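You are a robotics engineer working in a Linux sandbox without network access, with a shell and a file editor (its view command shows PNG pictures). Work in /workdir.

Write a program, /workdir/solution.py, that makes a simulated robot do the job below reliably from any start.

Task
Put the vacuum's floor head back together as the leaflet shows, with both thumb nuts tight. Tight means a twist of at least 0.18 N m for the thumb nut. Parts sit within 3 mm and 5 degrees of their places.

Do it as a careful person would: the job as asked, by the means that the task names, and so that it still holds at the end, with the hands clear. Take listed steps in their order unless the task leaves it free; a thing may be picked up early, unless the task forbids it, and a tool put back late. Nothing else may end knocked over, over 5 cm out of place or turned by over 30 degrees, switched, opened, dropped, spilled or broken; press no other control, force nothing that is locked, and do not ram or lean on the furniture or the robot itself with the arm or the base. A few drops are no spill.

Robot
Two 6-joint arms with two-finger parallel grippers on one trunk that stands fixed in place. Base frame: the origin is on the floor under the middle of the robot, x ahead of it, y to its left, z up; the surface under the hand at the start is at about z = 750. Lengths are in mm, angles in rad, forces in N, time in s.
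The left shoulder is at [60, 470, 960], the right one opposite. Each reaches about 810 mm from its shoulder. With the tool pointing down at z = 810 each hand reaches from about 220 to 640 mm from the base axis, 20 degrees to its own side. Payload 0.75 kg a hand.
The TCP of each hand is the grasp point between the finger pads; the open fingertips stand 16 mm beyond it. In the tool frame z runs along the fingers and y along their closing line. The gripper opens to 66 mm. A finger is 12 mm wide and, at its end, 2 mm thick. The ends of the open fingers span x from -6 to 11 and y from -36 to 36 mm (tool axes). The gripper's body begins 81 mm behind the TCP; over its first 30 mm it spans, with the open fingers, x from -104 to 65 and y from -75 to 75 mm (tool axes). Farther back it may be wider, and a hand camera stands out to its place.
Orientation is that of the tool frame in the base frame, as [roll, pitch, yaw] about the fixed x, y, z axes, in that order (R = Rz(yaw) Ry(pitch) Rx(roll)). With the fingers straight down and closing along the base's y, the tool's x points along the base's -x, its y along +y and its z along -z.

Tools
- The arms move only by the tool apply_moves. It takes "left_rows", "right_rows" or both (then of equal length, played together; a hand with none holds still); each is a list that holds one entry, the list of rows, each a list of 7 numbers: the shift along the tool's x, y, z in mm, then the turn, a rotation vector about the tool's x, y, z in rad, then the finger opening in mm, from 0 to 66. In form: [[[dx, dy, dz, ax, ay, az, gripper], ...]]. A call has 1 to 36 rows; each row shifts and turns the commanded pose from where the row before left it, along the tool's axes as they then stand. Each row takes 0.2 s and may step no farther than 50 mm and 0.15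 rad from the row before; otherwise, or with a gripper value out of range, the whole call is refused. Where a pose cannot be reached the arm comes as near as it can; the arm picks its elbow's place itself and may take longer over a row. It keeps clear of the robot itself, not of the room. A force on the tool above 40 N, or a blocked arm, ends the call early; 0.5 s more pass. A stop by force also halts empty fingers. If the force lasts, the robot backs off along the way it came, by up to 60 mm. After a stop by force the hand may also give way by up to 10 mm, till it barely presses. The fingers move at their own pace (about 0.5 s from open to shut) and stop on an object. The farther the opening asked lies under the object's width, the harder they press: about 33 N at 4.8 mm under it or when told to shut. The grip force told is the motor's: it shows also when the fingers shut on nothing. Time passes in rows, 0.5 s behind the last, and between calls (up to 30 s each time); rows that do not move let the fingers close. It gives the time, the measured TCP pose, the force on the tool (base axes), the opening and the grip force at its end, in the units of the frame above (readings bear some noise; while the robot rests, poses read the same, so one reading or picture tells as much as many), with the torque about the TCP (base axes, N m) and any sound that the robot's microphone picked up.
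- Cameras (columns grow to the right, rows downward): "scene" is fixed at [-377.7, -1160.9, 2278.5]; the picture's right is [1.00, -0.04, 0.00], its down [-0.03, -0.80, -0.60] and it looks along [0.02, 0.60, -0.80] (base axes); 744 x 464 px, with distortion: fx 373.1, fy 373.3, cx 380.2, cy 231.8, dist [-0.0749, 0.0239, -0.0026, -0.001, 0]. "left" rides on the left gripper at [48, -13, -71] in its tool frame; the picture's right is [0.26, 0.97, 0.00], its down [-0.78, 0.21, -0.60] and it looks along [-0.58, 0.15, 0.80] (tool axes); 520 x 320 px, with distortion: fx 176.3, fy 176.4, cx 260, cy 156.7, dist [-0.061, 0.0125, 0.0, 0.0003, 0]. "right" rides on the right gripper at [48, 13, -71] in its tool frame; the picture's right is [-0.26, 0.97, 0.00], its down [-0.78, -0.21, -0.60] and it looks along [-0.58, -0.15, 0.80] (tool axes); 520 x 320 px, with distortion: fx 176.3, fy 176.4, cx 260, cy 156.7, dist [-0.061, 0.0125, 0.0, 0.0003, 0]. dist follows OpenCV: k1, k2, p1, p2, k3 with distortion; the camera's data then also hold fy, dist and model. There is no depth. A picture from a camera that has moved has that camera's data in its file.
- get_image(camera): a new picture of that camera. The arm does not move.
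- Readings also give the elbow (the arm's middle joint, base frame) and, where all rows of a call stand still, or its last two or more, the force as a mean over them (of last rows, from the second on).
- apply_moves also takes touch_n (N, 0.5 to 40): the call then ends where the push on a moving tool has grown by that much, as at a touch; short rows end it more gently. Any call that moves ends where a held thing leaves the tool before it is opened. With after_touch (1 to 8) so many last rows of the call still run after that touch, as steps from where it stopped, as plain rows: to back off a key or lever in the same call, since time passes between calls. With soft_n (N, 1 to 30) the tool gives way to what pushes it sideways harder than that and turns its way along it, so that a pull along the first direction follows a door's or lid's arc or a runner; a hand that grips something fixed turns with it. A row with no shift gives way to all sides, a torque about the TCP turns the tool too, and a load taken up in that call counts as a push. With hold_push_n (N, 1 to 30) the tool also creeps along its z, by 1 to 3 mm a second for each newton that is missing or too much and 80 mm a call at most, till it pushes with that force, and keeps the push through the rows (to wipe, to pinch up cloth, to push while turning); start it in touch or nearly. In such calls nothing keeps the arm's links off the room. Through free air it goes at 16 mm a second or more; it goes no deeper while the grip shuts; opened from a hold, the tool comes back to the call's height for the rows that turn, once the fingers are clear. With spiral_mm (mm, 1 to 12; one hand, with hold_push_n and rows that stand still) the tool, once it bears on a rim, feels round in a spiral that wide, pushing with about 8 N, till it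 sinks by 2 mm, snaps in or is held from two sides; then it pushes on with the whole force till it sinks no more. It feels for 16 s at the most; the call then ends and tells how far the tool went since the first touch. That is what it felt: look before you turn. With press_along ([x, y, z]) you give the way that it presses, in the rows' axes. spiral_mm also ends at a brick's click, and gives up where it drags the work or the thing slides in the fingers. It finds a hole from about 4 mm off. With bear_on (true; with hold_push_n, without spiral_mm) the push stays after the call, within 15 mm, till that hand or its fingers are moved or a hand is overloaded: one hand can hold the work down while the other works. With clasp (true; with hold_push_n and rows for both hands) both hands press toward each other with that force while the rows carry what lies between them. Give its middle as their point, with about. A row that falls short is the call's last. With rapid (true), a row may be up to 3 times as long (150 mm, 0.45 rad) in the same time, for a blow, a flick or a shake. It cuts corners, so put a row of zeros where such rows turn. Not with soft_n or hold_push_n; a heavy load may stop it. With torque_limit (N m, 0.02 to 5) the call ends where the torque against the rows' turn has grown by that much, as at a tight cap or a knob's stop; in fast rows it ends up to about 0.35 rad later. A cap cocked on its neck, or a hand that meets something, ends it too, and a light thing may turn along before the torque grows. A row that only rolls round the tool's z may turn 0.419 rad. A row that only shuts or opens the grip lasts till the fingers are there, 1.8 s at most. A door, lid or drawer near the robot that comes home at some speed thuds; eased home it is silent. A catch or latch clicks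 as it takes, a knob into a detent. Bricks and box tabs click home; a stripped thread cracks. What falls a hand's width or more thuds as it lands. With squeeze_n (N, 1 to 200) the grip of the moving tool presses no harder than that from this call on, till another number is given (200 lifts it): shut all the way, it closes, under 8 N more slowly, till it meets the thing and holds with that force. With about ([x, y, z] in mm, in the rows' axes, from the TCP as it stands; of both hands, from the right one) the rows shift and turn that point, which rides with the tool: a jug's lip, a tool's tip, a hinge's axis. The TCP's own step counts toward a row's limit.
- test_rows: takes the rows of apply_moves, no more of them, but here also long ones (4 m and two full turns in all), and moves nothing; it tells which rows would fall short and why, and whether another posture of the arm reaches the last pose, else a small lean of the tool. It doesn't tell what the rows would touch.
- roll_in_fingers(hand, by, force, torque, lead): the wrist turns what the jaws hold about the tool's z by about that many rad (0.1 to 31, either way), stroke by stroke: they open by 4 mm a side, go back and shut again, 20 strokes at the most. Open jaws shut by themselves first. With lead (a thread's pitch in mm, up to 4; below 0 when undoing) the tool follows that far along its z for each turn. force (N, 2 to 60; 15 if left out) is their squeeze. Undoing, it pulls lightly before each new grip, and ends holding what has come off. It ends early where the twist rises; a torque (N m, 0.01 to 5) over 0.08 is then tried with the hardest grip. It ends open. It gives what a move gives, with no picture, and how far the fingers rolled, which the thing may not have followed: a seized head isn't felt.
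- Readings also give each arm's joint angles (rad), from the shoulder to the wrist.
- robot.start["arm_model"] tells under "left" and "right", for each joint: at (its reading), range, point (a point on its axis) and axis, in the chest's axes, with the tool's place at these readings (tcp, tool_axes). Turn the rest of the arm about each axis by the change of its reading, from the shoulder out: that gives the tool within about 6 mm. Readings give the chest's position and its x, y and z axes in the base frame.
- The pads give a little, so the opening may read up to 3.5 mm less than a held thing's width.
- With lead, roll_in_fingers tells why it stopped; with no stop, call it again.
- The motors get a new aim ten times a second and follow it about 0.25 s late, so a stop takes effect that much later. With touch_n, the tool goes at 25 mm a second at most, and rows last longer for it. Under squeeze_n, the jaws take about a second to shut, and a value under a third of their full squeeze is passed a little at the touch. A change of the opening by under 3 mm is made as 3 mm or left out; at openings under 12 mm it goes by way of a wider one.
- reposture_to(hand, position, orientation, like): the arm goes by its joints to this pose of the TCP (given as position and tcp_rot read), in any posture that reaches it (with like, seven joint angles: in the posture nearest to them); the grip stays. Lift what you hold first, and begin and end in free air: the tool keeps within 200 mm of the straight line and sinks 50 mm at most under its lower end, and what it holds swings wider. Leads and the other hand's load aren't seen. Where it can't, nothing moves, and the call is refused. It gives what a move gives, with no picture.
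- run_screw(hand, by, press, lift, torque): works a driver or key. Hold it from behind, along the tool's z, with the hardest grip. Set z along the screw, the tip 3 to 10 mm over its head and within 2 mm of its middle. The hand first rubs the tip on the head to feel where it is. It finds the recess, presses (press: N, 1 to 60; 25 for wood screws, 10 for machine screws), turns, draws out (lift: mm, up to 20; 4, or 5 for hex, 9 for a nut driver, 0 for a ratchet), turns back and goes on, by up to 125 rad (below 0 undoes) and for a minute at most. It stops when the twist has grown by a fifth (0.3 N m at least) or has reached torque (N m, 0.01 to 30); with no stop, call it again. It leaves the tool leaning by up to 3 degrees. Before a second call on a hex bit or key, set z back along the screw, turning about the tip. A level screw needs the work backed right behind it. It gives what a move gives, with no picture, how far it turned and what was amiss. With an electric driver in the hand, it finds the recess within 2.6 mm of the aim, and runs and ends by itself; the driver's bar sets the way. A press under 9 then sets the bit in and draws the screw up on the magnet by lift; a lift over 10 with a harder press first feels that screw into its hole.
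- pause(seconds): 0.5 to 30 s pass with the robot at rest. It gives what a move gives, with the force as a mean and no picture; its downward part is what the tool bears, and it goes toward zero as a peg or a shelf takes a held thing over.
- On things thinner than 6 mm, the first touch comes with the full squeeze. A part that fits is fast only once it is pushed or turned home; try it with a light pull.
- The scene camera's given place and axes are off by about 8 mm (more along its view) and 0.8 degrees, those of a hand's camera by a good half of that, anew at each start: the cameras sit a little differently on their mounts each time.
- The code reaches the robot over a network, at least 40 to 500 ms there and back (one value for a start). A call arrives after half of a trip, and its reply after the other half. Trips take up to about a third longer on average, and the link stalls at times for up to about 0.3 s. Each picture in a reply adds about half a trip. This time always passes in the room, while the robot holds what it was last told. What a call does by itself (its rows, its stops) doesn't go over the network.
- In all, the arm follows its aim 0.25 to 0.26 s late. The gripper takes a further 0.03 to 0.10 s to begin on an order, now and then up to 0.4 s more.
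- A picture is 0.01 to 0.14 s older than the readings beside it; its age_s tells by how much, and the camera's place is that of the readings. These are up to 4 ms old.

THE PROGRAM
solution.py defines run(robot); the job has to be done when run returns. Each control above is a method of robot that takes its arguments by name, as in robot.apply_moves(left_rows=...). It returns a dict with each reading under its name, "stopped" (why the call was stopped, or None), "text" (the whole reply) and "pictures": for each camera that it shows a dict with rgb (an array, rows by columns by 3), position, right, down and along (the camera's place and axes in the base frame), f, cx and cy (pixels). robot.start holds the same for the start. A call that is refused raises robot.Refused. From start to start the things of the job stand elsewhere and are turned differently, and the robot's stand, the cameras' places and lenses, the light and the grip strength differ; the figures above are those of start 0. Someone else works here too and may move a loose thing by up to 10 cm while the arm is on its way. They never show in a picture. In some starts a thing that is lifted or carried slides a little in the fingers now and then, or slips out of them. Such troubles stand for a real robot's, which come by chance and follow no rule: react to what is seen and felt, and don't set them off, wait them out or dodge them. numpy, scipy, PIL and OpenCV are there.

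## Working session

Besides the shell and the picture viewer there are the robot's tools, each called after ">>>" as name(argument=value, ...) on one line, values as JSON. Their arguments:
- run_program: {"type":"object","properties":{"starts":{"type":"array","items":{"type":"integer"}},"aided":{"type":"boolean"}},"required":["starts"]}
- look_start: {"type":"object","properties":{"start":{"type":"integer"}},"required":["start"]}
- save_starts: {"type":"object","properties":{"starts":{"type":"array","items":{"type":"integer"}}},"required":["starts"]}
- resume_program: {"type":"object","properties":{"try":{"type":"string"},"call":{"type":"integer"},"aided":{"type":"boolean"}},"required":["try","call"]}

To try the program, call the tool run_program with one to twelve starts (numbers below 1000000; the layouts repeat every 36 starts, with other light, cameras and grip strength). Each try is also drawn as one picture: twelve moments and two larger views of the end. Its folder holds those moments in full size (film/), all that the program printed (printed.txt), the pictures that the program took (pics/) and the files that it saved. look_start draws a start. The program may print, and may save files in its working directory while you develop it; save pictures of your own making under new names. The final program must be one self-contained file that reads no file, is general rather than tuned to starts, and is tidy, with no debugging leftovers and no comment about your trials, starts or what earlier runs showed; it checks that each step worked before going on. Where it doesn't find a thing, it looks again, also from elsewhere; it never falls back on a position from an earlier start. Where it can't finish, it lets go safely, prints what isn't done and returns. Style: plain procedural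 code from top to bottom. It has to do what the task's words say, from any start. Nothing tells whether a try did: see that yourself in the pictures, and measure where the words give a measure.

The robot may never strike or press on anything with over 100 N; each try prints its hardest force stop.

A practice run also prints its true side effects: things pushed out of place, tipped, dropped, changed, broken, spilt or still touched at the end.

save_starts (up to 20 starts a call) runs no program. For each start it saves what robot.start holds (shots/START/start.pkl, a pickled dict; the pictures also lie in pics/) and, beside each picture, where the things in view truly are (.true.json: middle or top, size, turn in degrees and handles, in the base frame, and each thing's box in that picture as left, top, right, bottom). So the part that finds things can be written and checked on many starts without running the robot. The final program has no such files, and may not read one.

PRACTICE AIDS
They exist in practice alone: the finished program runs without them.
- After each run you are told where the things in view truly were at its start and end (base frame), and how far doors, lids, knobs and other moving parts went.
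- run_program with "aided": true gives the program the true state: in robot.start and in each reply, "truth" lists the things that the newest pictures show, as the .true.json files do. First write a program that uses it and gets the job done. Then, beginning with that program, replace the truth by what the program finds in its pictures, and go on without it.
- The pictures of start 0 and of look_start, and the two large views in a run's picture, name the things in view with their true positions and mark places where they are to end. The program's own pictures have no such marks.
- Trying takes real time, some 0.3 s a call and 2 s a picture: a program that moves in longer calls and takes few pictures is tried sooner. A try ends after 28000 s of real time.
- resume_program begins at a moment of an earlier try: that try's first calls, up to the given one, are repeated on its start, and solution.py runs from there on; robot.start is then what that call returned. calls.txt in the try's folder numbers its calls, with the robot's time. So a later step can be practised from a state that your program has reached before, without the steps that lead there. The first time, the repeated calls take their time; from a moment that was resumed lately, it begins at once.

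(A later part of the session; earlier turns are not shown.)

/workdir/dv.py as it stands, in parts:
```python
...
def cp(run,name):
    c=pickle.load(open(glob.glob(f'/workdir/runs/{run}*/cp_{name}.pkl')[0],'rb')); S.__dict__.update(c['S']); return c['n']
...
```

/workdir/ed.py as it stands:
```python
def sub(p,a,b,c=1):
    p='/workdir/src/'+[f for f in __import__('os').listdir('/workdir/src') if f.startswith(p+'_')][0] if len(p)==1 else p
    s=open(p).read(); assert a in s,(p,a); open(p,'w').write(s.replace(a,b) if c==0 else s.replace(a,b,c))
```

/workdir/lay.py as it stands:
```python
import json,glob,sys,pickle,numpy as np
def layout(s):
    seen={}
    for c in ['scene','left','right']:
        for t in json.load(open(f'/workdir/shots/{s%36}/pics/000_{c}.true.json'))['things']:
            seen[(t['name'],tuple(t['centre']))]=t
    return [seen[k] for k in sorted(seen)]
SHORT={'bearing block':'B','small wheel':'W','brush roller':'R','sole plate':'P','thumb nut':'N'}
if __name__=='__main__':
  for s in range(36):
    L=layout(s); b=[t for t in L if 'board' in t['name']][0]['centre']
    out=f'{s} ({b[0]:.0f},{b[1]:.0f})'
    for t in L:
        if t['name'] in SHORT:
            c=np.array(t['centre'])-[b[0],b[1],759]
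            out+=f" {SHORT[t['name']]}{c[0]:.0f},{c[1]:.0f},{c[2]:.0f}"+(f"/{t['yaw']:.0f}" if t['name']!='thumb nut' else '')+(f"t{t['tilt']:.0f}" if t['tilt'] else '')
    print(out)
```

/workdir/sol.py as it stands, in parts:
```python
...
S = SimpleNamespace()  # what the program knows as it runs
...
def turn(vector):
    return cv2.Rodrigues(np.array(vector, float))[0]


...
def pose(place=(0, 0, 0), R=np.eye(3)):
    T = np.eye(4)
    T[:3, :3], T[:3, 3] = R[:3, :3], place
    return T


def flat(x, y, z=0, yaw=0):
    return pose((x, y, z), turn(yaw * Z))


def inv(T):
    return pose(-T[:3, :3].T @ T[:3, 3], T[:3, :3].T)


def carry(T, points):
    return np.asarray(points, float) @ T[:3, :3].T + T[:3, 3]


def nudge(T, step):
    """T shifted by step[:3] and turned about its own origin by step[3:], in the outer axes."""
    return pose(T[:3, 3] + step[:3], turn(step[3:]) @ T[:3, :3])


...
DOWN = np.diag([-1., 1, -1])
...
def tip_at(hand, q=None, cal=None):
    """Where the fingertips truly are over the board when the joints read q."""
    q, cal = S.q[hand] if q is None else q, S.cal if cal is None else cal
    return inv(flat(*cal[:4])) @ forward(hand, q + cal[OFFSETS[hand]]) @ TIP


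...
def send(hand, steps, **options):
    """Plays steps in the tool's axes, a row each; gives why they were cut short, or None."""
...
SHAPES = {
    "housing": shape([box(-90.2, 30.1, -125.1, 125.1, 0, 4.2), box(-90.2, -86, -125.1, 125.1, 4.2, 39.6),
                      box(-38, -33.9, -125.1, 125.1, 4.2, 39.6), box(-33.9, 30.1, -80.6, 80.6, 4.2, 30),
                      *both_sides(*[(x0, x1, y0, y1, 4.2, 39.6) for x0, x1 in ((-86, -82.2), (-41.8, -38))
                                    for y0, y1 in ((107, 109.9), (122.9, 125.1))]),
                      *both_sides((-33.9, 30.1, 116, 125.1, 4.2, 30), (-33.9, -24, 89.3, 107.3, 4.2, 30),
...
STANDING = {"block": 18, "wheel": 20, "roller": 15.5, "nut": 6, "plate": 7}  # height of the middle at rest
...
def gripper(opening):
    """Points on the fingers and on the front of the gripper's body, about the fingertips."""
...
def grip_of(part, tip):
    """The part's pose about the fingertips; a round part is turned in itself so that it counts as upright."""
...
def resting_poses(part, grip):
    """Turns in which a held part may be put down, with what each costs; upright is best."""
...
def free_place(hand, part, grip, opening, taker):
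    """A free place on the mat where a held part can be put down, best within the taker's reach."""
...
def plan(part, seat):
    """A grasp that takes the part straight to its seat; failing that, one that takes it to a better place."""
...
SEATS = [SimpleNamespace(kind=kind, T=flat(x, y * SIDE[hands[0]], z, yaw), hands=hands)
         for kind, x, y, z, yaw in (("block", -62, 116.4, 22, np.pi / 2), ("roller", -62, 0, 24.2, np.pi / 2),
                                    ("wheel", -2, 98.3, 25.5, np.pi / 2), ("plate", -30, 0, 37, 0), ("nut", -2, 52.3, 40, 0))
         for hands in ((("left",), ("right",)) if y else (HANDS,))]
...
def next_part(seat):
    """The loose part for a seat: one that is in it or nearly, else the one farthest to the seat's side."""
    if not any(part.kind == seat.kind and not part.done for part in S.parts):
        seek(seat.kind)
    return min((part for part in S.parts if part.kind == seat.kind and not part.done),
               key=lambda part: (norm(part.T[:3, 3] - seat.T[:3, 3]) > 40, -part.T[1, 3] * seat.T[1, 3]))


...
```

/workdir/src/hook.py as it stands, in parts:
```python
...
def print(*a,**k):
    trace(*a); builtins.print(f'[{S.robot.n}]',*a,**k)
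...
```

>>> run_program(starts=[93,94,95,96,97,98,99,100,101,102,103,126])

```text
start 93: the program ran to its end; ended at 1247 s after 591 calls; force stops 0; side effects: none; picture: runs/053_start93/film.png
truly, at the start (base frame, mm): bearing block middle [350.0, -60.0, 777.0], turned -160.0 degrees; small wheel middle [471.0, -221.0, 779.0], turned -14.0 degrees; bearing block middle [378.0, 74.0, 777.0], turned -155.0 degrees; small wheel middle [348.0, -163.0, 779.0], turned -116.0 degrees; brush roller middle [601.0, 292.0, 775.0], turned -170.0 degrees; sole plate middle [639.0, -322.0, 774.0], turned 88.0 degrees; thumb nut middle [416.0, -484.0, 765.0], turned -115.0 degrees; thumb nut middle [364.0, -465.0, 765.0], turned 159.0 degrees; floor head housing middle [534.0, -50.0, 781.0], turned -90.0 degrees; vacuum repair board middle [535.0, -50.0, 764.0], turned -90.0 degrees
truly, at the end (base frame, mm): bearing block middle [469.0, -173.0, 781.0], turned -89.0 degrees; small wheel middle [528.0, -153.0, 785.0], turned -88.0 degrees; bearing block middle [463.0, 60.0, 781.0], turned -89.0 degrees; small wheel middle [523.0, 43.0, 785.0], turned 91.0 degrees; brush roller middle [466.0, -57.0, 783.0], turned 92.0 degrees; sole plate middle [498.0, -55.0, 796.0], turned -89.0 degrees; thumb nut middle [528.0, -107.0, 798.0], turned -104.0 degrees; thumb nut middle [525.0, -3.0, 798.0], turned 175.0 degrees; floor head housing middle [527.0, -55.0, 781.0], turned -89.0 degrees
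[591] The floor head is together and both nuts are tight.

start 94: the program ran to its end; ended at 1334 s after 623 calls; force stops 0; side effects: none; picture: runs/053_start94/film.png
truly, at the start (base frame, mm): bearing block middle [322.0, 105.0, 777.0], turned -163.0 degrees; small wheel middle [335.0, -377.0, 779.0], turned 41.0 degrees; bearing block middle [319.0, 231.0, 777.0], turned 104.0 degrees; small wheel middle [406.0, -357.0, 779.0], turned -172.0 degrees; brush roller middle [418.0, 284.0, 775.0], turned 76.0 degrees; sole plate middle [530.0, -345.0, 774.0], turned -90.0 degrees; thumb nut middle [424.0, -245.0, 765.0], turned 179.0 degrees; thumb nut middle [317.0, -310.0, 765.0], turned 33.0 degrees; floor head housing middle [484.0, -50.0, 781.0], turned -90.0 degrees; vacuum repair board middle [485.0, -50.0, 764.0], turned -90.0 degrees
truly, at the end (base frame, mm): bearing block middle [412.0, -170.0, 781.0], turned 88.0 degrees; small wheel middle [473.0, -154.0, 785.0], turned 87.0 degrees; bearing block middle [421.0, 62.0, 781.0], turned 88.0 degrees; small wheel middle [481.0, 41.0, 785.0], turned -92.0 degrees; brush roller middle [416.0, -52.0, 783.0], turned 88.0 degrees; sole plate middle [448.0, -54.0, 796.0], turned -92.0 degrees; thumb nut middle [479.0, -4.0, 798.0], turned -139.0 degrees; thumb nut middle [475.0, -108.0, 798.0], turned 13.0 degrees; floor head housing middle [477.0, -56.0, 781.0], turned -92.0 degrees; vacuum repair board middle [478.0, -55.0, 764.0], turned -92.0 degrees
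[623] The floor head is together and both nuts are tight.

start 95: the program ran to its end; ended at 1228 s after 633 calls; force stops 0; side effects: none; picture: runs/053_start95/film.png
truly, at the start (base frame, mm): bearing block middle [408.0, 288.0, 777.0], turned -173.0 degrees; small wheel middle [380.0, -18.0, 779.0], turned -3.0 degrees; bearing block middle [360.0, 288.0, 777.0], turned 54.0 degrees; small wheel middle [383.0, -316.0, 779.0], turned 47.0 degrees; brush roller middle [557.0, 131.0, 775.0], turned 11.0 degrees; sole plate middle [580.0, -345.0, 774.0], turned -90.0 degrees; thumb nut middle [663.0, -127.0, 765.0], turned -162.0 degrees; floor head housing middle [534.0, -50.0, 781.0], turned -90.0 degrees; vacuum repair board middle [535.0, -50.0, 764.0], turned -90.0 degrees
truly, at the end (base frame, mm): bearing block middle [459.0, 69.0, 781.0], turned -87.0 degrees; small wheel middle [520.0, 54.0, 785.0], turned 92.0 degrees; bearing block middle [471.0, -162.0, 781.0], turned -87.0 degrees; small wheel middle [529.0, -141.0, 785.0], turned 92.0 degrees; brush roller middle [465.0, -46.0, 783.0], turned -87.0 degrees; sole plate middle [497.0, -46.0, 796.0], turned -87.0 degrees; thumb nut middle [527.0, -96.0, 798.0], turned 1.0 degrees; thumb nut middle [522.0, 8.0, 798.0], turned 178.0 degrees
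[633] The floor head is together and both nuts are tight.

start 96: the program ran to its end; ended at 1038 s after 485 calls; force stops 0; side effects: none; picture: runs/053_start96/film.png
truly, at the start (base frame, mm): bearing block middle [380.0, 179.0, 777.0], turned 104.0 degrees; small wheel middle [402.0, -288.0, 779.0], turned -10.0 degrees; bearing block middle [407.0, 119.0, 777.0], turned 171.0 degrees; small wheel middle [673.0, -110.0, 779.0], turned -5.0 degrees; brush roller middle [451.0, 422.0, 775.0], turned 4.0 degrees; sole plate middle [580.0, -195.0, 774.0], turned -90.0 degrees; thumb nut middle [358.0, -81.0, 765.0], turned -56.0 degrees; thumb nut middle [450.0, -56.0, 765.0], turned -10.0 degrees; floor head housing middle [534.0, 100.0, 781.0], turned -90.0 degrees; vacuum repair board middle [535.0, 100.0, 764.0], turned -90.0 degrees
truly, at the end (base frame, mm): bearing block middle [466.0, 215.0, 781.0], turned 89.0 degrees; small wheel middle [522.0, 0.0, 785.0], turned -91.0 degrees; bearing block middle [461.0, -17.0, 781.0], turned 89.0 degrees; small wheel middle [525.0, 196.0, 785.0], turned 89.0 degrees; brush roller middle [464.0, 99.0, 783.0], turned -91.0 degrees; sole plate middle [495.0, 100.0, 796.0], turned -91.0 degrees; thumb nut middle [343.0, -80.0, 765.0], turned -57.0 degrees; thumb nut middle [511.0, 162.0, 798.0], turned 155.0 degrees; floor head housing middle [524.0, 98.0, 781.0], turned -91.0 degrees; vacuum repair board middle [524.0, 97.0, 764.0], turned -91.0 degrees
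[403] Mishap: the nut has tipped in the fingers.
[405] Mishap: there is no free place for the nut.
[407] Mishap: there is no free place for the nut.
[409] Mishap: there is no free place for the nut.
[411] Mishap: there is no free place for the nut.
[413] Mishap: there is no free place for the nut.
[415] Mishap: there is no free place for the nut.
[417] Mishap: there is no free place for the nut.
[417] == s6 False 417 clock 892 cpu 8
[419] Mishap: there is no free place for the nut.
[421] Mishap: there is no free place for the nut.
[485] Not done: fitting the left nut, fitting the right nut.

start 97: the program ran to its end; ended at 845 s after 377 calls; force stops 0; side effects: none; picture: runs/053_start97/film.png
truly, at the start (base frame, mm): bearing block middle [343.0, 226.0, 777.0], turned 28.0 degrees; small wheel middle [334.0, -17.0, 779.0], turned 13.0 degrees; bearing block middle [348.0, 371.0, 777.0], turned -19.0 degrees; small wheel middle [310.0, -279.0, 779.0], turned 92.0 degrees; brush roller middle [514.0, 328.0, 775.0], turned 60.0 degrees; sole plate middle [530.0, -295.0, 774.0], turned -90.0 degrees; thumb nut middle [334.0, -438.0, 765.0], turned 39.0 degrees; thumb nut middle [623.0, -117.0, 765.0], turned -113.0 degrees; floor head housing middle [484.0, 0.0, 781.0], turned -90.0 degrees; vacuum repair board middle [485.0, 0.0, 764.0], turned -90.0 degrees
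truly, at the end (base frame, mm): bearing block middle [421.0, -117.0, 781.0], turned 90.0 degrees; small wheel middle [481.0, 96.0, 785.0], turned 91.0 degrees; bearing block middle [421.0, 115.0, 781.0], turned 90.0 degrees; small wheel middle [481.0, -100.0, 785.0], turned 90.0 degrees; brush roller middle [421.0, -3.0, 783.0], turned -90.0 degrees; sole plate middle [453.0, 0.0, 796.0], turned -90.0 degrees; thumb nut middle [339.0, -384.0, 765.0], turned 41.0 degrees; thumb nut middle [568.0, -152.0, 765.0], turned -112.0 degrees
[335] Mishap: there is no free place for the nut.
[337] Mishap: there is no free place for the nut.
[339] Mishap: there is no free place for the nut.
[341] Mishap: there is no free place for the nut.
[343] Mishap: there is no free place for the nut.
[345] Mishap: there is no free place for the nut.
[347] Mishap: there is no free place for the nut.
[349] Mishap: there is no free place for the nut.
[349] == s6 False 349 clock 781 cpu 6
[351] Mishap: there is no free place for the nut.
[353] Mishap: there is no free place for the nut.
[377] Not done: fitting the left nut, fitting the right nut.

start 98: the program ran to its end; ended at 1251 s after 638 calls; force stops 0; side effects: none; picture: runs/053_start98/film.png
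truly, at the start (base frame, mm): bearing block middle [347.0, 199.0, 777.0], turned 128.0 degrees; small wheel middle [665.0, -98.0, 779.0], turned -106.0 degrees; bearing block middle [430.0, 387.0, 777.0], turned -130.0 degrees; small wheel middle [405.0, -140.0, 779.0], turned -32.0 degrees; brush roller middle [594.0, 314.0, 775.0], turned 30.0 degrees; sole plate middle [634.0, -331.0, 774.0], turned 91.0 degrees; thumb nut middle [465.0, -419.0, 765.0], turned -79.0 degrees; thumb nut middle [357.0, -381.0, 765.0], turned -84.0 degrees; floor head housing middle [534.0, 0.0, 781.0], turned -90.0 degrees; vacuum repair board middle [535.0, 0.0, 764.0], turned -90.0 degrees
truly, at the end (base frame, mm): bearing block middle [468.0, -122.0, 781.0], turned -89.0 degrees; small wheel middle [524.0, 93.0, 785.0], turned 91.0 degrees; bearing block middle [464.0, 110.0, 781.0], turned -89.0 degrees; small wheel middle [528.0, -103.0, 785.0], turned -90.0 degrees; brush roller middle [467.0, -5.0, 783.0], turned -89.0 degrees; sole plate middle [498.0, -6.0, 796.0], turned -89.0 degrees; thumb nut middle [527.0, -57.0, 798.0], turned -69.0 degrees; thumb nut middle [525.0, 47.0, 798.0], turned -69.0 degrees
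[638] The floor head is together and both nuts are tight.

start 99: the program ran to its end; ended at 1089 s after 533 calls; force stops 0; side effects: none; picture: runs/053_start99/film.png
truly, at the start (base frame, mm): bearing block middle [300.0, 134.0, 777.0], turned 63.0 degrees; small wheel middle [336.0, 40.0, 779.0], turned 72.0 degrees; bearing block middle [351.0, 137.0, 777.0], turned -162.0 degrees; small wheel middle [350.0, -318.0, 779.0], turned -44.0 degrees; brush roller middle [414.0, 299.0, 775.0], turned 24.0 degrees; sole plate middle [530.0, -295.0, 774.0], turned -90.0 degrees; thumb nut middle [340.0, -377.0, 765.0], turned -57.0 degrees; thumb nut middle [354.0, -165.0, 765.0], turned 179.0 degrees; floor head housing middle [484.0, 0.0, 781.0], turned -90.0 degrees; vacuum repair board middle [485.0, 0.0, 764.0], turned -90.0 degrees
truly, at the end (base frame, mm): bearing block middle [412.0, -116.0, 781.0], turned -91.0 degrees; small wheel middle [474.0, 97.0, 785.0], turned 90.0 degrees; bearing block middle [414.0, 116.0, 781.0], turned -91.0 degrees; small wheel middle [471.0, -100.0, 785.0], turned -91.0 degrees; brush roller middle [413.0, 1.0, 783.0], turned -90.0 degrees; sole plate middle [444.0, 0.0, 796.0], turned -91.0 degrees; thumb nut middle [472.0, -53.0, 798.0], turned -16.0 degrees; thumb nut middle [474.0, 51.0, 798.0], turned 161.0 degrees
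[533] The floor head is together and both nuts are tight.

start 100: the program ran to its end; ended at 1304 s after 613 calls; force stops 0; side effects: none; picture: runs/053_start100/film.png
truly, at the start (base frame, mm): bearing block middle [355.0, 347.0, 777.0], turned -93.0 degrees; small wheel middle [465.0, -225.0, 779.0], turned 151.0 degrees; bearing block middle [663.0, 112.0, 777.0], turned -143.0 degrees; small wheel middle [401.0, -365.0, 779.0], turned -4.0 degrees; brush roller middle [607.0, 272.0, 775.0], turned 116.0 degrees; sole plate middle [613.0, -352.0, 772.0], turned 2.0 degrees; thumb nut middle [404.0, -179.0, 765.0], turned 135.0 degrees; thumb nut middle [339.0, -170.0, 761.0], turned -32.0 degrees; floor head housing middle [534.0, 0.0, 781.0], turned -90.0 degrees; vacuum repair board middle [535.0, 0.0, 764.0], turned -90.0 degrees
truly, at the end (base frame, mm): bearing block middle [468.0, 112.0, 781.0], turned -92.0 degrees; small wheel middle [527.0, 91.0, 785.0], turned -92.0 degrees; bearing block middle [459.0, -120.0, 781.0], turned 88.0 degrees; small wheel middle [520.0, -104.0, 785.0], turned -92.0 degrees; brush roller middle [463.0, -3.0, 783.0], turned 88.0 degrees; sole plate middle [494.0, -4.0, 796.0], turned -92.0 degrees; thumb nut middle [525.0, 46.0, 798.0], turned 107.0 degrees
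[613] The floor head is together and both nuts are tight.

start 101: the program ran to its end; ended at 1110 s after 549 calls; force stops 0; side effects: none; picture: runs/053_start101/film.png
truly, at the start (base frame, mm): bearing block middle [327.0, -156.0, 777.0], turned 89.0 degrees; small wheel middle [392.0, -371.0, 779.0], turned -178.0 degrees; bearing block middle [303.0, 132.0, 777.0], turned 122.0 degrees; small wheel middle [342.0, -28.0, 779.0], turned 3.0 degrees; brush roller middle [480.0, 151.0, 775.0], turned -3.0 degrees; sole plate middle [530.0, -345.0, 774.0], turned -90.0 degrees; thumb nut middle [414.0, -436.0, 765.0], turned -10.0 degrees; thumb nut middle [440.0, -352.0, 765.0], turned 95.0 degrees; floor head housing middle [484.0, -50.0, 781.0], turned -90.0 degrees; vacuum repair board middle [485.0, -50.0, 764.0], turned -90.0 degrees
truly, at the end (base frame, mm): bearing block middle [406.0, -161.0, 781.0], turned 88.0 degrees; small wheel middle [467.0, -144.0, 785.0], turned 88.0 degrees; bearing block middle [413.0, 71.0, 781.0], turned 88.0 degrees; small wheel middle [472.0, 52.0, 785.0], turned 88.0 degrees; brush roller middle [409.0, -43.0, 783.0], turned -92.0 degrees; sole plate middle [441.0, -46.0, 796.0], turned -92.0 degrees; thumb nut middle [468.0, -98.0, 798.0], turned -2.0 degrees; thumb nut middle [471.0, 6.0, 798.0], turned 141.0 degrees; floor head housing middle [470.0, -46.0, 781.0], turned -92.0 degrees; vacuum repair board middle [471.0, -45.0, 764.0], turned -92.0 degrees
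[549] The floor head is together and both nuts are tight.

start 102: the program ran to its end; ended at 1673 s after 704 calls; force stops 0; side effects: none; picture: runs/053_start102/film.png
truly, at the start (base frame, mm): bearing block middle [396.0, -94.0, 777.0], turned 85.0 degrees; small wheel middle [456.0, -89.0, 779.0], turned -1.0 degrees; bearing block middle [508.0, 112.0, 777.0], turned -77.0 degrees; small wheel middle [401.0, -143.0, 779.0], turned -79.0 degrees; brush roller middle [644.0, 267.0, 775.0], turned 21.0 degrees; sole plate middle [630.0, -345.0, 774.0], turned -90.0 degrees; thumb nut middle [387.0, -244.0, 761.0], turned -151.0 degrees; thumb nut middle [733.0, -297.0, 765.0], turned 155.0 degrees; floor head housing middle [584.0, -50.0, 781.0], turned -90.0 degrees
truly, at the end (base frame, mm): bearing block middle [513.0, -159.0, 781.0], turned -92.0 degrees; small wheel middle [580.0, 52.0, 785.0], turned 88.0 degrees; bearing block middle [521.0, 72.0, 781.0], turned -92.0 degrees; small wheel middle [573.0, -144.0, 785.0], turned -91.0 degrees; brush roller middle [516.0, -42.0, 783.0], turned -92.0 degrees; sole plate middle [549.0, -44.0, 796.0], turned -92.0 degrees; thumb nut middle [579.0, 6.0, 798.0], turned 136.0 degrees; thumb nut middle [575.0, -98.0, 798.0], turned 103.0 degrees
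[704] The floor head is together and both nuts are tight.

start 103: the program ran to its end; ended at 1345 s after 659 calls; force stops 0; side effects: none; picture: runs/053_start103/film.png
truly, at the start (base frame, mm): bearing block middle [317.0, -1.0, 777.0], turned 38.0 degrees; small wheel middle [309.0, -110.0, 779.0], turned -30.0 degrees; bearing block middle [590.0, 214.0, 777.0], turned -92.0 degrees; small wheel middle [630.0, -266.0, 779.0], turned -88.0 degrees; brush roller middle [503.0, 244.0, 775.0], turned -4.0 degrees; sole plate middle [530.0, -245.0, 774.0], turned -90.0 degrees; thumb nut middle [299.0, -259.0, 765.0], turned 74.0 degrees; thumb nut middle [345.0, -320.0, 765.0], turned 32.0 degrees; floor head housing middle [484.0, 50.0, 781.0], turned -90.0 degrees; vacuum repair board middle [485.0, 50.0, 764.0], turned -90.0 degrees
truly, at the end (base frame, mm): bearing block middle [414.0, -63.0, 781.0], turned -93.0 degrees; small wheel middle [484.0, 148.0, 785.0], turned 87.0 degrees; bearing block middle [425.0, 169.0, 781.0], turned 87.0 degrees; small wheel middle [474.0, -48.0, 785.0], turned -93.0 degrees; brush roller middle [420.0, 52.0, 783.0], turned -93.0 degrees; sole plate middle [451.0, 53.0, 796.0], turned -93.0 degrees; thumb nut middle [482.0, 103.0, 798.0], turned 124.0 degrees; thumb nut middle [477.0, -1.0, 798.0], turned 0.0 degrees; floor head housing middle [480.0, 51.0, 781.0], turned -93.0 degrees; vacuum repair board middle [480.0, 50.0, 764.0], turned -93.0 degrees
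[512] Mishap: the right arm was stopped: stopped in row 5 (right hand): the held thing left the tool; the commanded pose is now the measured one.
[659] The floor head is together and both nuts are tight.

start 126: the program ran to its end; ended at 1437 s after 595 calls; force stops 0; side effects: none; picture: runs/053_start126/film.png
truly, at the start (base frame, mm): bearing block middle [351.0, 33.0, 777.0], turned -64.0 degrees; small wheel middle [364.0, -233.0, 779.0], turned -1.0 degrees; bearing block middle [361.0, 181.0, 777.0], turned 85.0 degrees; small wheel middle [432.0, -258.0, 779.0], turned 160.0 degrees; brush roller middle [534.0, 277.0, 775.0], turned -17.0 degrees; sole plate middle [582.0, -351.0, 775.0], turned -82.0 degrees; thumb nut middle [289.0, -246.0, 762.0], turned -64.0 degrees; thumb nut middle [289.0, -105.0, 761.0], turned 104.0 degrees; floor head housing middle [484.0, -50.0, 781.0], turned -90.0 degrees; vacuum repair board middle [485.0, -50.0, 764.0], turned -90.0 degrees
truly, at the end (base frame, mm): bearing block middle [419.0, -172.0, 781.0], turned -88.0 degrees; small wheel middle [472.0, 44.0, 785.0], turned 91.0 degrees; bearing block middle [413.0, 59.0, 781.0], turned 92.0 degrees; small wheel middle [479.0, -152.0, 785.0], turned 93.0 degrees; brush roller middle [416.0, -56.0, 783.0], turned -89.0 degrees; sole plate middle [448.0, -56.0, 796.0], turned -88.0 degrees; thumb nut middle [478.0, -106.0, 798.0], turned -110.0 degrees; thumb nut middle [474.0, -2.0, 798.0], turned -50.0 degrees; floor head housing middle [476.0, -54.0, 781.0], turned -88.0 degrees; vacuum repair board middle [477.0, -54.0, 764.0], turned -88.0 degrees
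[595] The floor head is together and both nuts are tight.
```

```bash
cd /workdir; for s in 96 97; do echo "--- $s"; sed -n '/== s5/,$p' runs/053_start$s/trace.txt | grep -v "no free" | cut -c1-200 | head -42; done; echo --- 103; sed -n '/== s6/,$p' runs/053_start103/trace.txt | cut -c1-200 | head -24
```

```text
--- 96
== s5 True 354 clock 744 cpu 1
[354] seat nut [ -81.47 -208.41  -33.46    0.05]
[357]    refit nut [0.2 0.2 0.3] [ -2.   0. -13.] 0.74 55
[364] took nut right False [0.  0.3 0.4] [ 15. -13.   3.] width 23.2
[366]    held nut [ 0.2 -0.9 -0.5] [-9. -1. -0.] 0.71 34
[369]    held nut [-0.2 -0.1  0.4] [ 16. -12.   0.] 0.77 34
[381]    housing plate [-2.   2.4 -0. ] [ 0. -0. -3.] 0.84 1054
[381]    refit nut [-0.7  0.5  0.8] [ 19. -37.   0.] 0.92 87
[381] seat nut [-141.14  -95.53  -33.18    0.04]
[385]    refit nut [0.1 0.4 0. ] [-3. -1.  1.] 0.85 56
[391] took nut left True [ 0.  -0.3  0.3] [-16.  -5.   2.] width 24.4
[393]    held nut [ 0.1 -0.2 -0.3] [-7.  0. -0.] 0.67 37
[396]    held nut [ 0.2 -0.1 -0.3] [-5. -5.  0.] 0.73 37
[396]    housing plate [ 0.1  0.1 -0. ] [-0.  0.  3.] 0.68 372
[399] nut at [-1.6  0.6 10.9] [ -9. -12.  -0.]
   [400] apply_moves: the left tool went since the first touch: [-2.1, 0.6, -5.0]
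   [401] apply_moves: stopped in row 3 (left hand): the force on the tool changed by as much as was asked; the commanded pose now lies on the row's line, as far along as the tool got
[402]    held nut [ 0.3 -0.2  1.9] [-204. -175.   -0.] 0.65 36
[402]    housing plate [-0.6 -0.6 -0. ] [ 0. -0.  8.] 0.60 290
[402] nut on [-1.3  0.2  7.8] [-229. -212.  -26.]
Mishap: the nut has tipped in the fingers.
== s6 False 417 clock 892 cpu 8
   [423] apply_moves: stopped in row 2 (left hand): the force on the tool changed by as much as was asked; the commanded pose now lies on the row's line, as far along as the tool got
   [425] apply_moves: heard: thud
[426] return [ 93.45 102.1    0.  ] 0.01
[426] push right [  0.  124.1   0. ] [  -7.74 -135.3     3.  ] [ 0.    0.39 -0.92]
[447] shove 128 [ -0.5 115.2  -2. ] [-15.   4.   7.] [ -9. -22.   6.]
[451] board right [436.6  105.72 757.63  -0.01] (0.89 0.46 0.51)
[451]    housing plate [-0.   0.3  0. ] [ 0.  0. -6.] 0.89 904
[451] return [84.98 -3.18  0.  ] 0.01
[451] push left [64.49  0.    0.  ] [-104.44   12.58    3.  ] [ 0.39  0.   -0.92]
[464] shove 64 [55.5  3.9  0. ] [9. 3. 1.] [-15.   6.   4.]
[468] board left [480.57  99.08 757.61  -0.02] (0.89 0.52 0.52)
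[468]    housing plate [ 3.2  0.2 -0. ] [-0.  0.  4.] 0.89 898
[468] return [40.91  3.46  0.  ] -0.00
[468] push left [62.91  0.    0.  ] [-101.3    -3.87    3.  ] [ 0.39  0.   -0.92]
[480] shove 64 [54.9  3.1 -0.1] [ 4. -2.  7.] [-15.   6.   5.]
[484] board left [527.25  94.99 757.62  -0.02] (0.88 0.53 0.53)
[484]    housing plate [-0.4  0.   0. ] [-0.  0.  2.] 0.88 899
[484] return [-5.86  6.46  0.  ] -0.01
== back True 484 clock 1032 cpu 3
== park True 485 clock 1038 cpu 0
--- 97
== s5 True 325 clock 728 cpu 1
[325] seat nut [ 142.29 -169.67  -33.82    0.03]
[328]    refit nut [-0.1 -0.1 -0.4] [ 1.  1. 15.] 0.81 57
[333] took nut right False [-0.9 -1.   0.1] [-14.  10.  -7.] width 23.2
[335]    held nut [1.2 1.4 1.1] [-5.  4. -0.] 0.49 33
== s6 False 349 clock 781 cpu 6
   [355] apply_moves: stopped in row 2 (right hand): the force on the tool changed by as much as was asked; the commanded pose now lies on the row's line, as far along as the tool got
   [357] apply_moves: heard: thud
[358] return [42.27  0.58  0.  ] 0.01
[358] push left [64.27  0.    0.  ] [-101.86   11.92    3.  ] [ 0.39  0.   -0.92]
[372] shove 72 [64.4  2.  -0.3] [-3.  3.  1.] [-15.  10.   6.]
[376] board left [481.35  -1.43 760.35   0.  ] (0.90 0.50 0.47)
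[376]    housing plate [ 0.4  1.1 -0. ] [-0. -0. -2.] 0.90 903
[376] return [-10.03   4.11   0.  ] -0.01
== back True 376 clock 838 cpu 2
== park True 377 clock 845 cpu 0
Not done: fitting the left nut, fitting the right nut.
--- 103
== s6 True 502 clock 986 cpu 8
[502] seat nut [-131.26 -319.43  -33.98    0.06]
[506]    refit nut [0.1 0.  0.4] [-0. -2. 13.] 0.84 56
[511] took nut right True [-0.4 -0.1  1.2] [-1. -0.  1.] width 23.3
   [512] apply_moves: stopped in row 5 (right hand): the held thing left the tool; the commanded pose is now the measured one
Mishap: the right arm was stopped: stopped in row 5 (right hand): the held thing left the tool; the commanded pose is now the measured one.
[523] found nut [-139.3 -371.1    7.5] [0.04 0.08 1.  ] 1.08
[523] seat nut [-131.7  -320.36  -32.54    0.08]
[526]    refit nut [-0.3  0.2  0. ] [ -1.  -1. -27.] 0.86 55
[532] took nut right True [0.3 0.  0.3] [  1.  -2. -16.] width 24.9
[534]    held nut [ 0.2  0.2 -1.7] [-5.  7.  0.] 0.71 37
[537]    held nut [ 0.2  0.1 -0.7] [-3.  3.  0.] 0.72 37
[537]    housing plate [1.1 0.2 0. ] [ 0.  0. -9.] 0.71 308
[540] nut at [-2.  -0.5 10.8] [ 4.  2. 10.]
   [541] apply_moves: the right tool went since the first touch: [1.8, -1.0, -6.6] | stopped in row 5 (right hand): it sank and bears again, or is held from two sides; the commanded pose is now the me
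[542]    held nut [-0.   0.   0.6] [ 4. -6. -0.] 0.80 36
[542]    housing plate [0.2 0.  0. ] [-0. -0.  4.] 0.72 233
[542] nut on [ 0.7 -0.6  4.6] [ 20. -22.   8.]
[549]    housing plate [-0.1  0.   0. ] [ 0. -0.  1.] 0.79 1005
[549]    refit nut [0.1 0.3 0.3] [ 10. -28.  -0.] 0.85 88
[549] seat nut [ 0.78 -0.38  4.97  0.06]
[560]    refit nut [-0.1 -0.2  0.6] [-1.  3.  0.] 0.77 47
[563]   nut [ -4.82 -51.63  45.55] [ 0.52  4.14 11.41] [0.31 0.62 2.  ] 0.01
[569]    refit nut [-0.4 -1.7  0.1] [-0.  1.  0.] 0.68 55
```

```bash
cd /workdir && for d in runs/053_start*; do echo "== ${d#*start}"; grep -E "twists" $d/trace.txt | cut -c1-190;  done; for d in runs/053_start*; do echo -n "${d#*start}: "; grep -E "wheel in|== s[2345]|seat roller|plate \[.*\]$|block z" $d/trace.txt | grep -v "seat plate" | sed -E 's/^\[[0-9]+\] wheel in ([-0-9.]+) \[ *([-0-9.]+) +([-0-9.]+) +([-0-9.]+) *\].*/(\3,\4)/; s/== s([2345]).*/|/; s/.*seat roller \[ *[-0-9.]+ +([-0-9.]+).*/r\1/; s/.*plate \[ *[-0-9.]+ +[-0-9.]+ +([-0-9.]+).*/p\1/; s/.*block z /b/' | tr '\n' ' '; echo; done
```

```text
== 100
[472]   twists 0.12 (0.00 -0.06 0.01 0.03 0.20 0.33) 23.1
[578]   twists 0.11 (0.00 0.41) 23.5
== 101
[414]   twists 0.15 (0.00 -0.03 0.05 0.11 0.22 0.26 0.31 0.30) 23.0
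[511]   twists 0.11 (0.00 0.38) 23.4
== 102
[528]   twists 0.12 (0.00 0.24 0.16 0.17 0.08 -0.03 -0.02 0.20 0.36) 23.1
[631]   twists 0.09 (0.00 0.20 0.14 0.11 -0.07 0.04 0.17 0.31 0.35) 23.5
== 103
[499]   twists 0.12 (0.00 0.40) 23.3
[620]   twists 0.14 (0.00 0.36) 24.2
== 126
[455]   twists 0.12 (0.00 0.30 0.30 0.32) 24.4
[555]   twists 0.10 (0.00 -0.07 0.03 0.22 0.31) 22.9
== 93
[435]   twists 0.12 (0.00 0.36) 24.4
[533]   twists 0.10 (0.00 0.17 0.29 0.40) 23.2
== 94
[477]   twists 0.12 (0.00 0.29 0.29 0.22 0.16 0.14 0.12 0.02 0.08 0.36) 23.1
[585]   twists 0.15 (0.00 0.09 -0.09 -0.04 0.06 0.18 0.24 0.30 0.36) 23.4
== 95
[484]   twists 0.08 (0.00 0.41) 24.3
[577]   twists 0.09 (0.00 0.40) 23.5
== 96
== 97
== 98
[503]   twists 0.15 (0.00 0.23 0.29 0.38) 23.1
[600]   twists 0.13 (0.00 0.14 0.06 -0.00 0.22 0.40) 23.1
== 99
[417]   twists 0.12 (0.00 0.28 0.39) 23.0
[514]   twists 0.14 (0.00 0.23 0.23 0.31 0.34) 23.0
100: b48.3 b48.9 r278.55 r1.17 | (0.,19.5) | (-0.8,24.7) (-0.9,20.3) | p-14.4 | 
101: b50.1 b47.8 r196.92 r1.12 | (0.5,18.2) | (-0.8,16.6) | p-14.2 | 
102: b48.8 b49.2 r294.62 r-4.35 r0.39 | (0.,19.6) | (-0.5,24.2) (-1.5,24.2) (1.2,20.2) | p-14.8 | 
103: b47.1 b48.3 r199.58 r0.44 | (0.6,23.8) (0.4,18.3) (0.3,18.4) (0.2,19.3) | (-0.2,19.8) | p-14.3 | 
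126: b49.0 b48.6 r325.49 r-0.47 | (0.2,24.4) (0.5,19.5) | (0.2,19.1) | p-14.2 | 
93: b49.0 b49.1 r331.13 r-0.65 | (0.1,18.) | (-0.6,25.3) (-1.,25.5) (1.,19.7) | p-14.7 | 
94: b47.6 b47.2 r329.85 r0.84 | (-1.1,25.6) (1.1,26.) (-1.8,22.5) | (1.,24.6) (0.1,25.3) (1.8,17.) | p-14.5 | 
95: b48.7 b47.4 r168.14 r-1.52 r0.32 | (0.5,19.2) | (0.2,26.) (-1.1,25.9) (-0.1,25.6) (0.1,25.5) (-1.7,25.6) (1.5,20.3) | p-14.7 | 
96: b47.8 b48.6 r339.48 r3.29 r-1.88 r-1.25 | (0.2,19.7) | (0.2,23.5) (-0.8,19.3) | p-13.6 | 
97: b48.7 b48.6 r326.83 r-0.92 | (-0.3,19.3) | (-0.2,18.9) | p-14.2 | 
98: b47.8 b47.6 r311.73 r0.1 | (-0.3,15.7) | (0.7,25.3) (-0.8,25.9) (3.4,25.9) (0.6,20.1) | p-13.9 | 
99: b49.0 b48.0 r298.57 r0.5 | (0.7,18.4) | (-0.3,18.8) | p-14.5 | 
```

View /workdir/runs/053_start100/film.png

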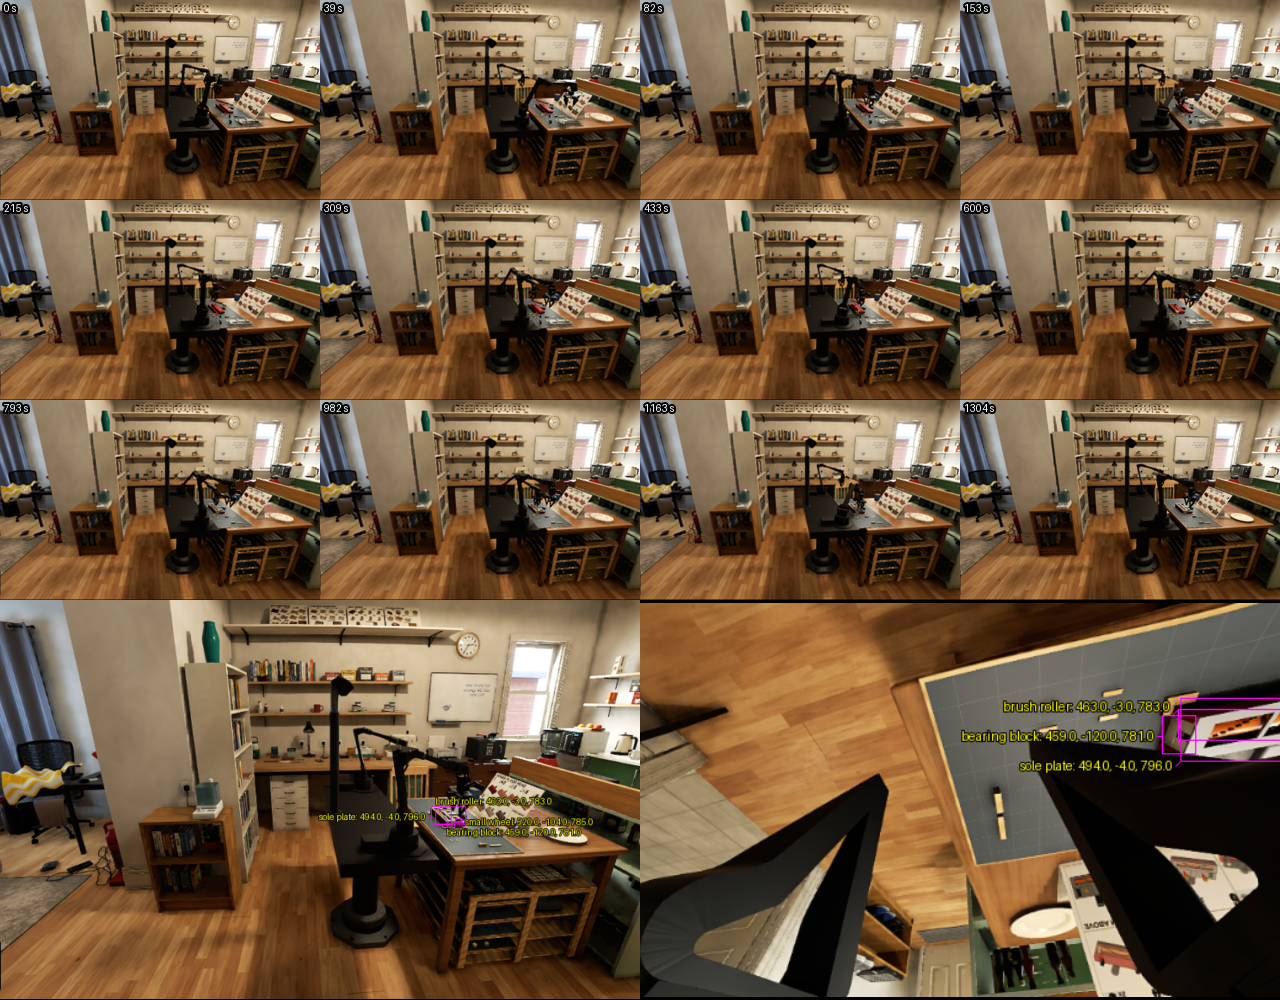

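```bash
cd /workdir && sed -n '/== s2/,/== s3/p' runs/053_start103/trace.txt | cut -c1-160; grep -h "seat wheel" runs/05[13]_start*/trace.txt | python -c "
import sys,re,numpy as np
A=np.array([[float(x) for x in re.findall(r'-?\d+\.?\d*',l.split('wheel')[1])] for l in sys.stdin]); A=A[np.abs(A[:,:3]).max(1)<15]; np.set_printoptions(suppress=True,linewidth=200); print(A.T.round(2))"; cat sv.py
```

```text
== s2 True 231 clock 445 cpu 1
[231] seat wheel [-168.62 -257.54   -5.82    0.  ]
[234]    refit wheel [-0.9 -1.  -0. ] [  5.   8. -53.] 0.67 125
[241] took wheel left True [ 0.2  0.4 -2.4] [-2.  1. 10.] width 15.2
[243]    held wheel [0.7 1.2 1.4] [1. 1. 0.] 0.61 68
[246]    held wheel [-0.   0.1  1.3] [ 2. -0. -1.] 0.65 67
[246]    housing housing [-0.1 -0.2 -0. ] [ 0. -0.  0.] 0.81 329
[250] wheel in 0.50 [ 0.9  0.6 23.8] [ -1. -11.  -4.]
[254]    held wheel [-0.2  0.   0.4] [ 2. -0. -1.] 0.66 67
[254]    housing housing [0.  0.1 0. ] [-0.  0. -0.] 0.81 322
[258] wheel in 1.50 [ 0.6  0.4 18.3] [-32. -22.  -4.]
[261] wheel [-0.7  0.4  2.2] [-35. -16. -14.]
[268]    housing housing [-0.1  0.6 -0. ] [-0. -0.  1.] 0.77 1151
[268]    refit wheel [-1.3  1.9  6.4] [32. 12. -4.] 0.54 201
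[268] seat wheel [-1.19  1.31  6.42  0.03]
[270]    refit wheel [ 0.8 -2.1 -0. ] [ -3.  -0. 110.] 0.53 90
[275] took wheel left True [-0.1 -0.3 -0.5] [ 5. -4. -3.] width 15.4
[277]    held wheel [-0.7 -0.3 -1.4] [-2. -0.  1.] 0.50 67
[279]    held wheel [ 0.1 -0.1 -2.2] [-0.  0.  1.] 0.61 70
[279]    housing housing [1.1 1.6 0. ] [ 0.  0. 25.] 0.45 316
[286] wheel in 0.50 [-0.1  0.3 18.4] [-12.  -3.   5.]
[289] wheel [ 0.8 -1.6  0.4] [-52. -34.  -8.]
[296]    housing housing [ 1.2 -0.6  0. ] [-0. -0. -8.] 0.76 1254
[296]    refit wheel [-0.5  1.3  6.6] [ 37. -19.   4.] 0.54 197
[296] seat wheel [-2.42  1.86  6.61  0.04]
[298]    refit wheel [ 1.7 -2.5 -0.1] [-4. -0. 96.] 0.50 90
[303] took wheel left True [-0.4 -0.2  0.6] [ 8. -2.  3.] width 15.4
[305]    held wheel [-1.  -0.2 -1. ] [-1. -0.  1.] 0.51 67
[307]    held wheel [ 0.3 -0.1 -1. ] [-0.  0.  1.] 0.56 68
[307]    housing housing [-1.4  1.8  0. ] [ 0. -0. 18.] 0.49 294
[316] wheel in 0.50 [ 0.7  0.2 19.3] [-27. -20.  -8.]
[319] wheel [ 2.8 -2.5  9.7] [-48. -40.  -9.]
[326]    housing housing [-1.1 -1.5 -0. ] [  0.  -0. -27.] 0.75 1241
[326]    refit wheel [-1.4 -1.4  1.9] [-11.   2.   8.] 0.48 193
[326] seat wheel [-2.98  0.03  1.9   0.01]
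== s3 True 326 clock 610 cpu 4
[[ 2.27 -3.03 -2.63 -2.61 -3.07  0.74 -2.57  1.97  0.35  2.4  -3.01  2.57 -2.66 -2.82 -2.73 -2.26 -2.42 -2.73 -3.51  2.2  -3.43  2.8  -2.48  1.9  -3.07 -2.59  2.37  2.23 -1.19 -2.42 -2.98 -0.78
   2.17 -2.57  2.67  2.43 -2.76  2.53 -1.33 -2.41  0.46  0.96  3.56 -1.28  2.52 -3.   -2.62 -1.12]
 [ 0.63  0.17  0.19 -0.25  1.29  2.18  0.28 -0.57 -1.11 -0.04  0.51 -0.6   0.69 -0.    1.18 -0.48 -2.49  0.13  0.88 -0.51  0.48  1.84 -2.44 -0.64  0.34 -1.66  0.82 -0.82  1.31  1.86  0.03 -0.95
   0.59  0.09  0.35 -0.48 -0.35  0.12  0.45 -0.07 -0.45 -0.51 -0.67 -0.54  0.21 -0.6   0.2  -0.97]
 [ 2.48  0.57  2.61  1.62  2.36 -0.42  1.3   2.53  1.29  1.77  1.38  1.36  2.58  1.07  3.85  1.94  0.53  0.88  2.22  2.74  2.36 -0.32 -0.85  2.34  2.33  1.52  2.84  2.09  6.42  6.61  1.9   3.22
   2.66  0.01  1.38  1.49  0.24  1.79  2.61  4.14 -0.08  0.49  0.33  3.13  1.17  1.98  0.85  2.64]
 [ 0.    0.02  0.01  0.02  0.01  0.03  0.03  0.01  0.04  0.03  0.03  0.02  0.01  0.03  0.04  0.    0.01  0.05  0.01  0.    0.04  0.02  0.01  0.01  0.01  0.03  0.01  0.02  0.03  0.04  0.01  0.02
   0.01  0.04  0.01  0.02  0.02  0.03  0.01  0.01  0.01  0.04  0.    0.02  0.02  0.01  0.02  0.01]]
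from dv import *
K=keep(sys.argv[1]); idx=[int(a) for a in sys.argv[2].split(',')] if len(sys.argv)>2 and sys.argv[2]!='-' else range(len(K['views']))
sc=float(sys.argv[3]) if len(sys.argv)>3 else .6
V=[K['views'][i] for i in idx]
montage([overlay(v,v.parts)[:660,180:1380] for v in V],'pics/a.png',sc,int(1900/(1200*sc)),[f'{i} {v.tag}' for i,v in zip(idx,V)])
```

```bash
cd /workdir && cat > e5.py <<'E'
from ed import sub
sub('g','''def resting_poses(part, grip):
    """Turns in which a held part may be put down, with what each costs; upright is best."""
    poses = [(0, np.eye(3), STANDING[part.kind])]
    if part.kind == "block":
        poses += [(4, turn(a * Y), 6) for a in (np.pi / 2, -np.pi / 2)]
    return [(cost + 2 * (1 + (grip[:3, :3] @ R.T)[2, 2]), R, height) for cost, R, height in poses
            if (grip[:3, :3] @ R.T)[2, 2] < -.65]
''','''def resting_poses(part, grip, opening):
    """Poses in which a held part may be let go, with what each costs: upright, on its side, or just as it hangs."""
    turns = [(0, np.eye(3)), (9, DOWN @ grip[:3, :3])]
    if part.kind == "block":
        turns += [(4, turn(a * Y)) for a in (np.pi / 2, -np.pi / 2)]
    poses = []
    for cost, R in turns:
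        tip = pose(R=R) @ inv(grip)
        height = max(-(SHAPES[part.kind].hull @ R[2]).min() + UNDERSIZE[part.kind],
                     2 - carry(tip, gripper(opening))[:, 2].min())
        if tip[2, 2] < -.65:
            poses.append((cost + 2 * (1 + tip[2, 2]), pose(height * Z, R)))
    return poses
''')
sub('g','''STANDING = {"block": 18, "wheel": 20, "roller": 15.5, "nut": 6, "plate": 7}  # height of the middle at rest''',
'''UNDERSIZE = {"block": .6, "wheel": .5, "roller": 1.8, "nut": 0, "plate": 2.3}  # how far parts stand out under their shapes''')
sub('g','''    poses, form = resting_poses(part, grip), SHAPES[part.kind]
    options = sorted((costs[i] + cost, i, k) for i in np.flatnonzero(room > 20) for k, (cost, _, _) in enumerate(poses))
    for cost, i, k in options[:80]:
        places = [flat(*spots[i, :2], poses[k][2], yaw) @ pose(R=poses[k][1]) for yaw in np.arange(8) * np.pi / 4]
''','''    poses, form = resting_poses(part, grip, opening), SHAPES[part.kind]
    options = [(costs[i] + cost, spots[i], rest) for i in np.flatnonzero(room > 20) for cost, rest in poses]
    for cost, spot, rest in sorted(options, key=lambda option: option[0])[:None if part is S.held else 80]:
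        places = [flat(*spot, yaw) @ rest for yaw in np.arange(8) * np.pi / 4]
''')
sub('h','(.5, 1.5, -.5, .5, 2.5, -1.5)','(.3, -1, 1.5, 0, -2.2, 2.6)')
sub('j','"wheel": (5.5, 4.5, 5.5, .15)','"wheel": (7, 5, 10, .15)')
sub('j','''        send(hand, [[*-5 * tip_at(hand)[2, :3], 0, 0, 0]] * 36, touch_n=3)
''','''        for _ in range(2):
            send(hand, [[*-5 * tip_at(hand)[2, :3], 0, 0, 0]] * 36, touch_n=10)
''')
E
python e5.py; grep -n STANDING src/*; python pl.py 18 25 28 10; ./mkr 053_start97 s5 s6
```

```text
18: enR>(-145,-360) enR>(-145,-40) | bL bR0.1 rL wL0.7 wR pR0.1 nL nR 5s
25: enR>(-145,-380) | bL bL>(-145,80) bR0.2 rL wL wR pR0.1 nR0.2>(-145,-40) nL nR 6s
28: enR>(-145,-120) | bL bL0.2>(-145,40) bR rL wR>(-145,-40) wL wR pR nL0.2 nR 5s
10: | bL>(-145,240) bL bR0.2 rL wR>(-145,-40) wL wR pR0.1 nR0.2>(-145,-40) nL nR0.1 6s
runs/053_start97 325
```

```bash
cd /workdir && cat > t30.py <<'E'
from dv import *
cp('053_start97','s5'); seat=SEATS[6]; p=next_part(seat); g=plan(p,seat); S.held=p
dice=np.random.default_rng(0)
for i in range(12):
    grip=nudge(grip_of(p,g.T),dice.normal(size=6)*[2,.3,2,.2,.4,0]); t=time.time()
    r=free_place(g.hand,p,grip,g.opening,'left'); print(grip[:3,3],grip[2,2].round(2),r and (round(r[0],1),r[1][:3,3],r[1][2,2].round(2)),f'{time.time()-t:.1f}')
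E
python t30.py
```

```text
[ 0.25 -0.04 -1.72] -1.0 (np.float64(2.3), array([-145. ,  -40. ,    6.2]), np.float64(1.0)) 0.1
[ 2.61  0.28 -4.41] -0.97 (np.float64(2.4), array([-145.  ,  -40.  ,   12.52]), np.float64(1.0)) 0.1
[-4.65 -0.07 -5.49] -0.99 (np.float64(2.4), array([-145.  ,  -40.  ,   10.92]), np.float64(1.0)) 0.1
[ 0.82  0.31 -3.26] -0.96 (np.float64(2.5), array([-145.  ,  -40.  ,   12.01]), np.float64(1.0)) 0.1
[ 1.81  0.03 -4.49] -0.98 (np.float64(2.4), array([-145.  ,  -40.  ,   10.82]), np.float64(1.0)) 0.1
[-2.02 -0.06 -3.32] -0.95 (np.float64(2.4), array([-145.  ,  -40.  ,    9.63]), np.float64(1.0)) 0.1
[-1.31 -0.04 -1.43] -0.91 (np.float64(2.6), array([-145.  ,  -40.  ,   11.21]), np.float64(1.0)) 0.1
[ 2.69  0.23 -2.47] -0.71 (np.float64(3.1), array([-145.  ,  -40.  ,    6.67]), np.float64(1.0)) 0.1
[ 3.6   0.39 -2.29] -0.95 (np.float64(2.4), array([-145.  ,  -40.  ,    9.99]), np.float64(1.0)) 0.1
[-2.58  0.12 -2.14] -0.95 (np.float64(2.5), array([-145.  ,  -40.  ,    7.87]), np.float64(1.0)) 0.1
[-0.87 -0.35  0.48] -0.94 (np.float64(2.5), array([-145. ,  -40. ,    6.2]), np.float64(1.0)) 0.1
[ 3.17  0.4  -1.73] -0.88 (np.float64(2.6), array([-145.  ,  -40.  ,   13.78]), np.float64(1.0)) 0.1
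```

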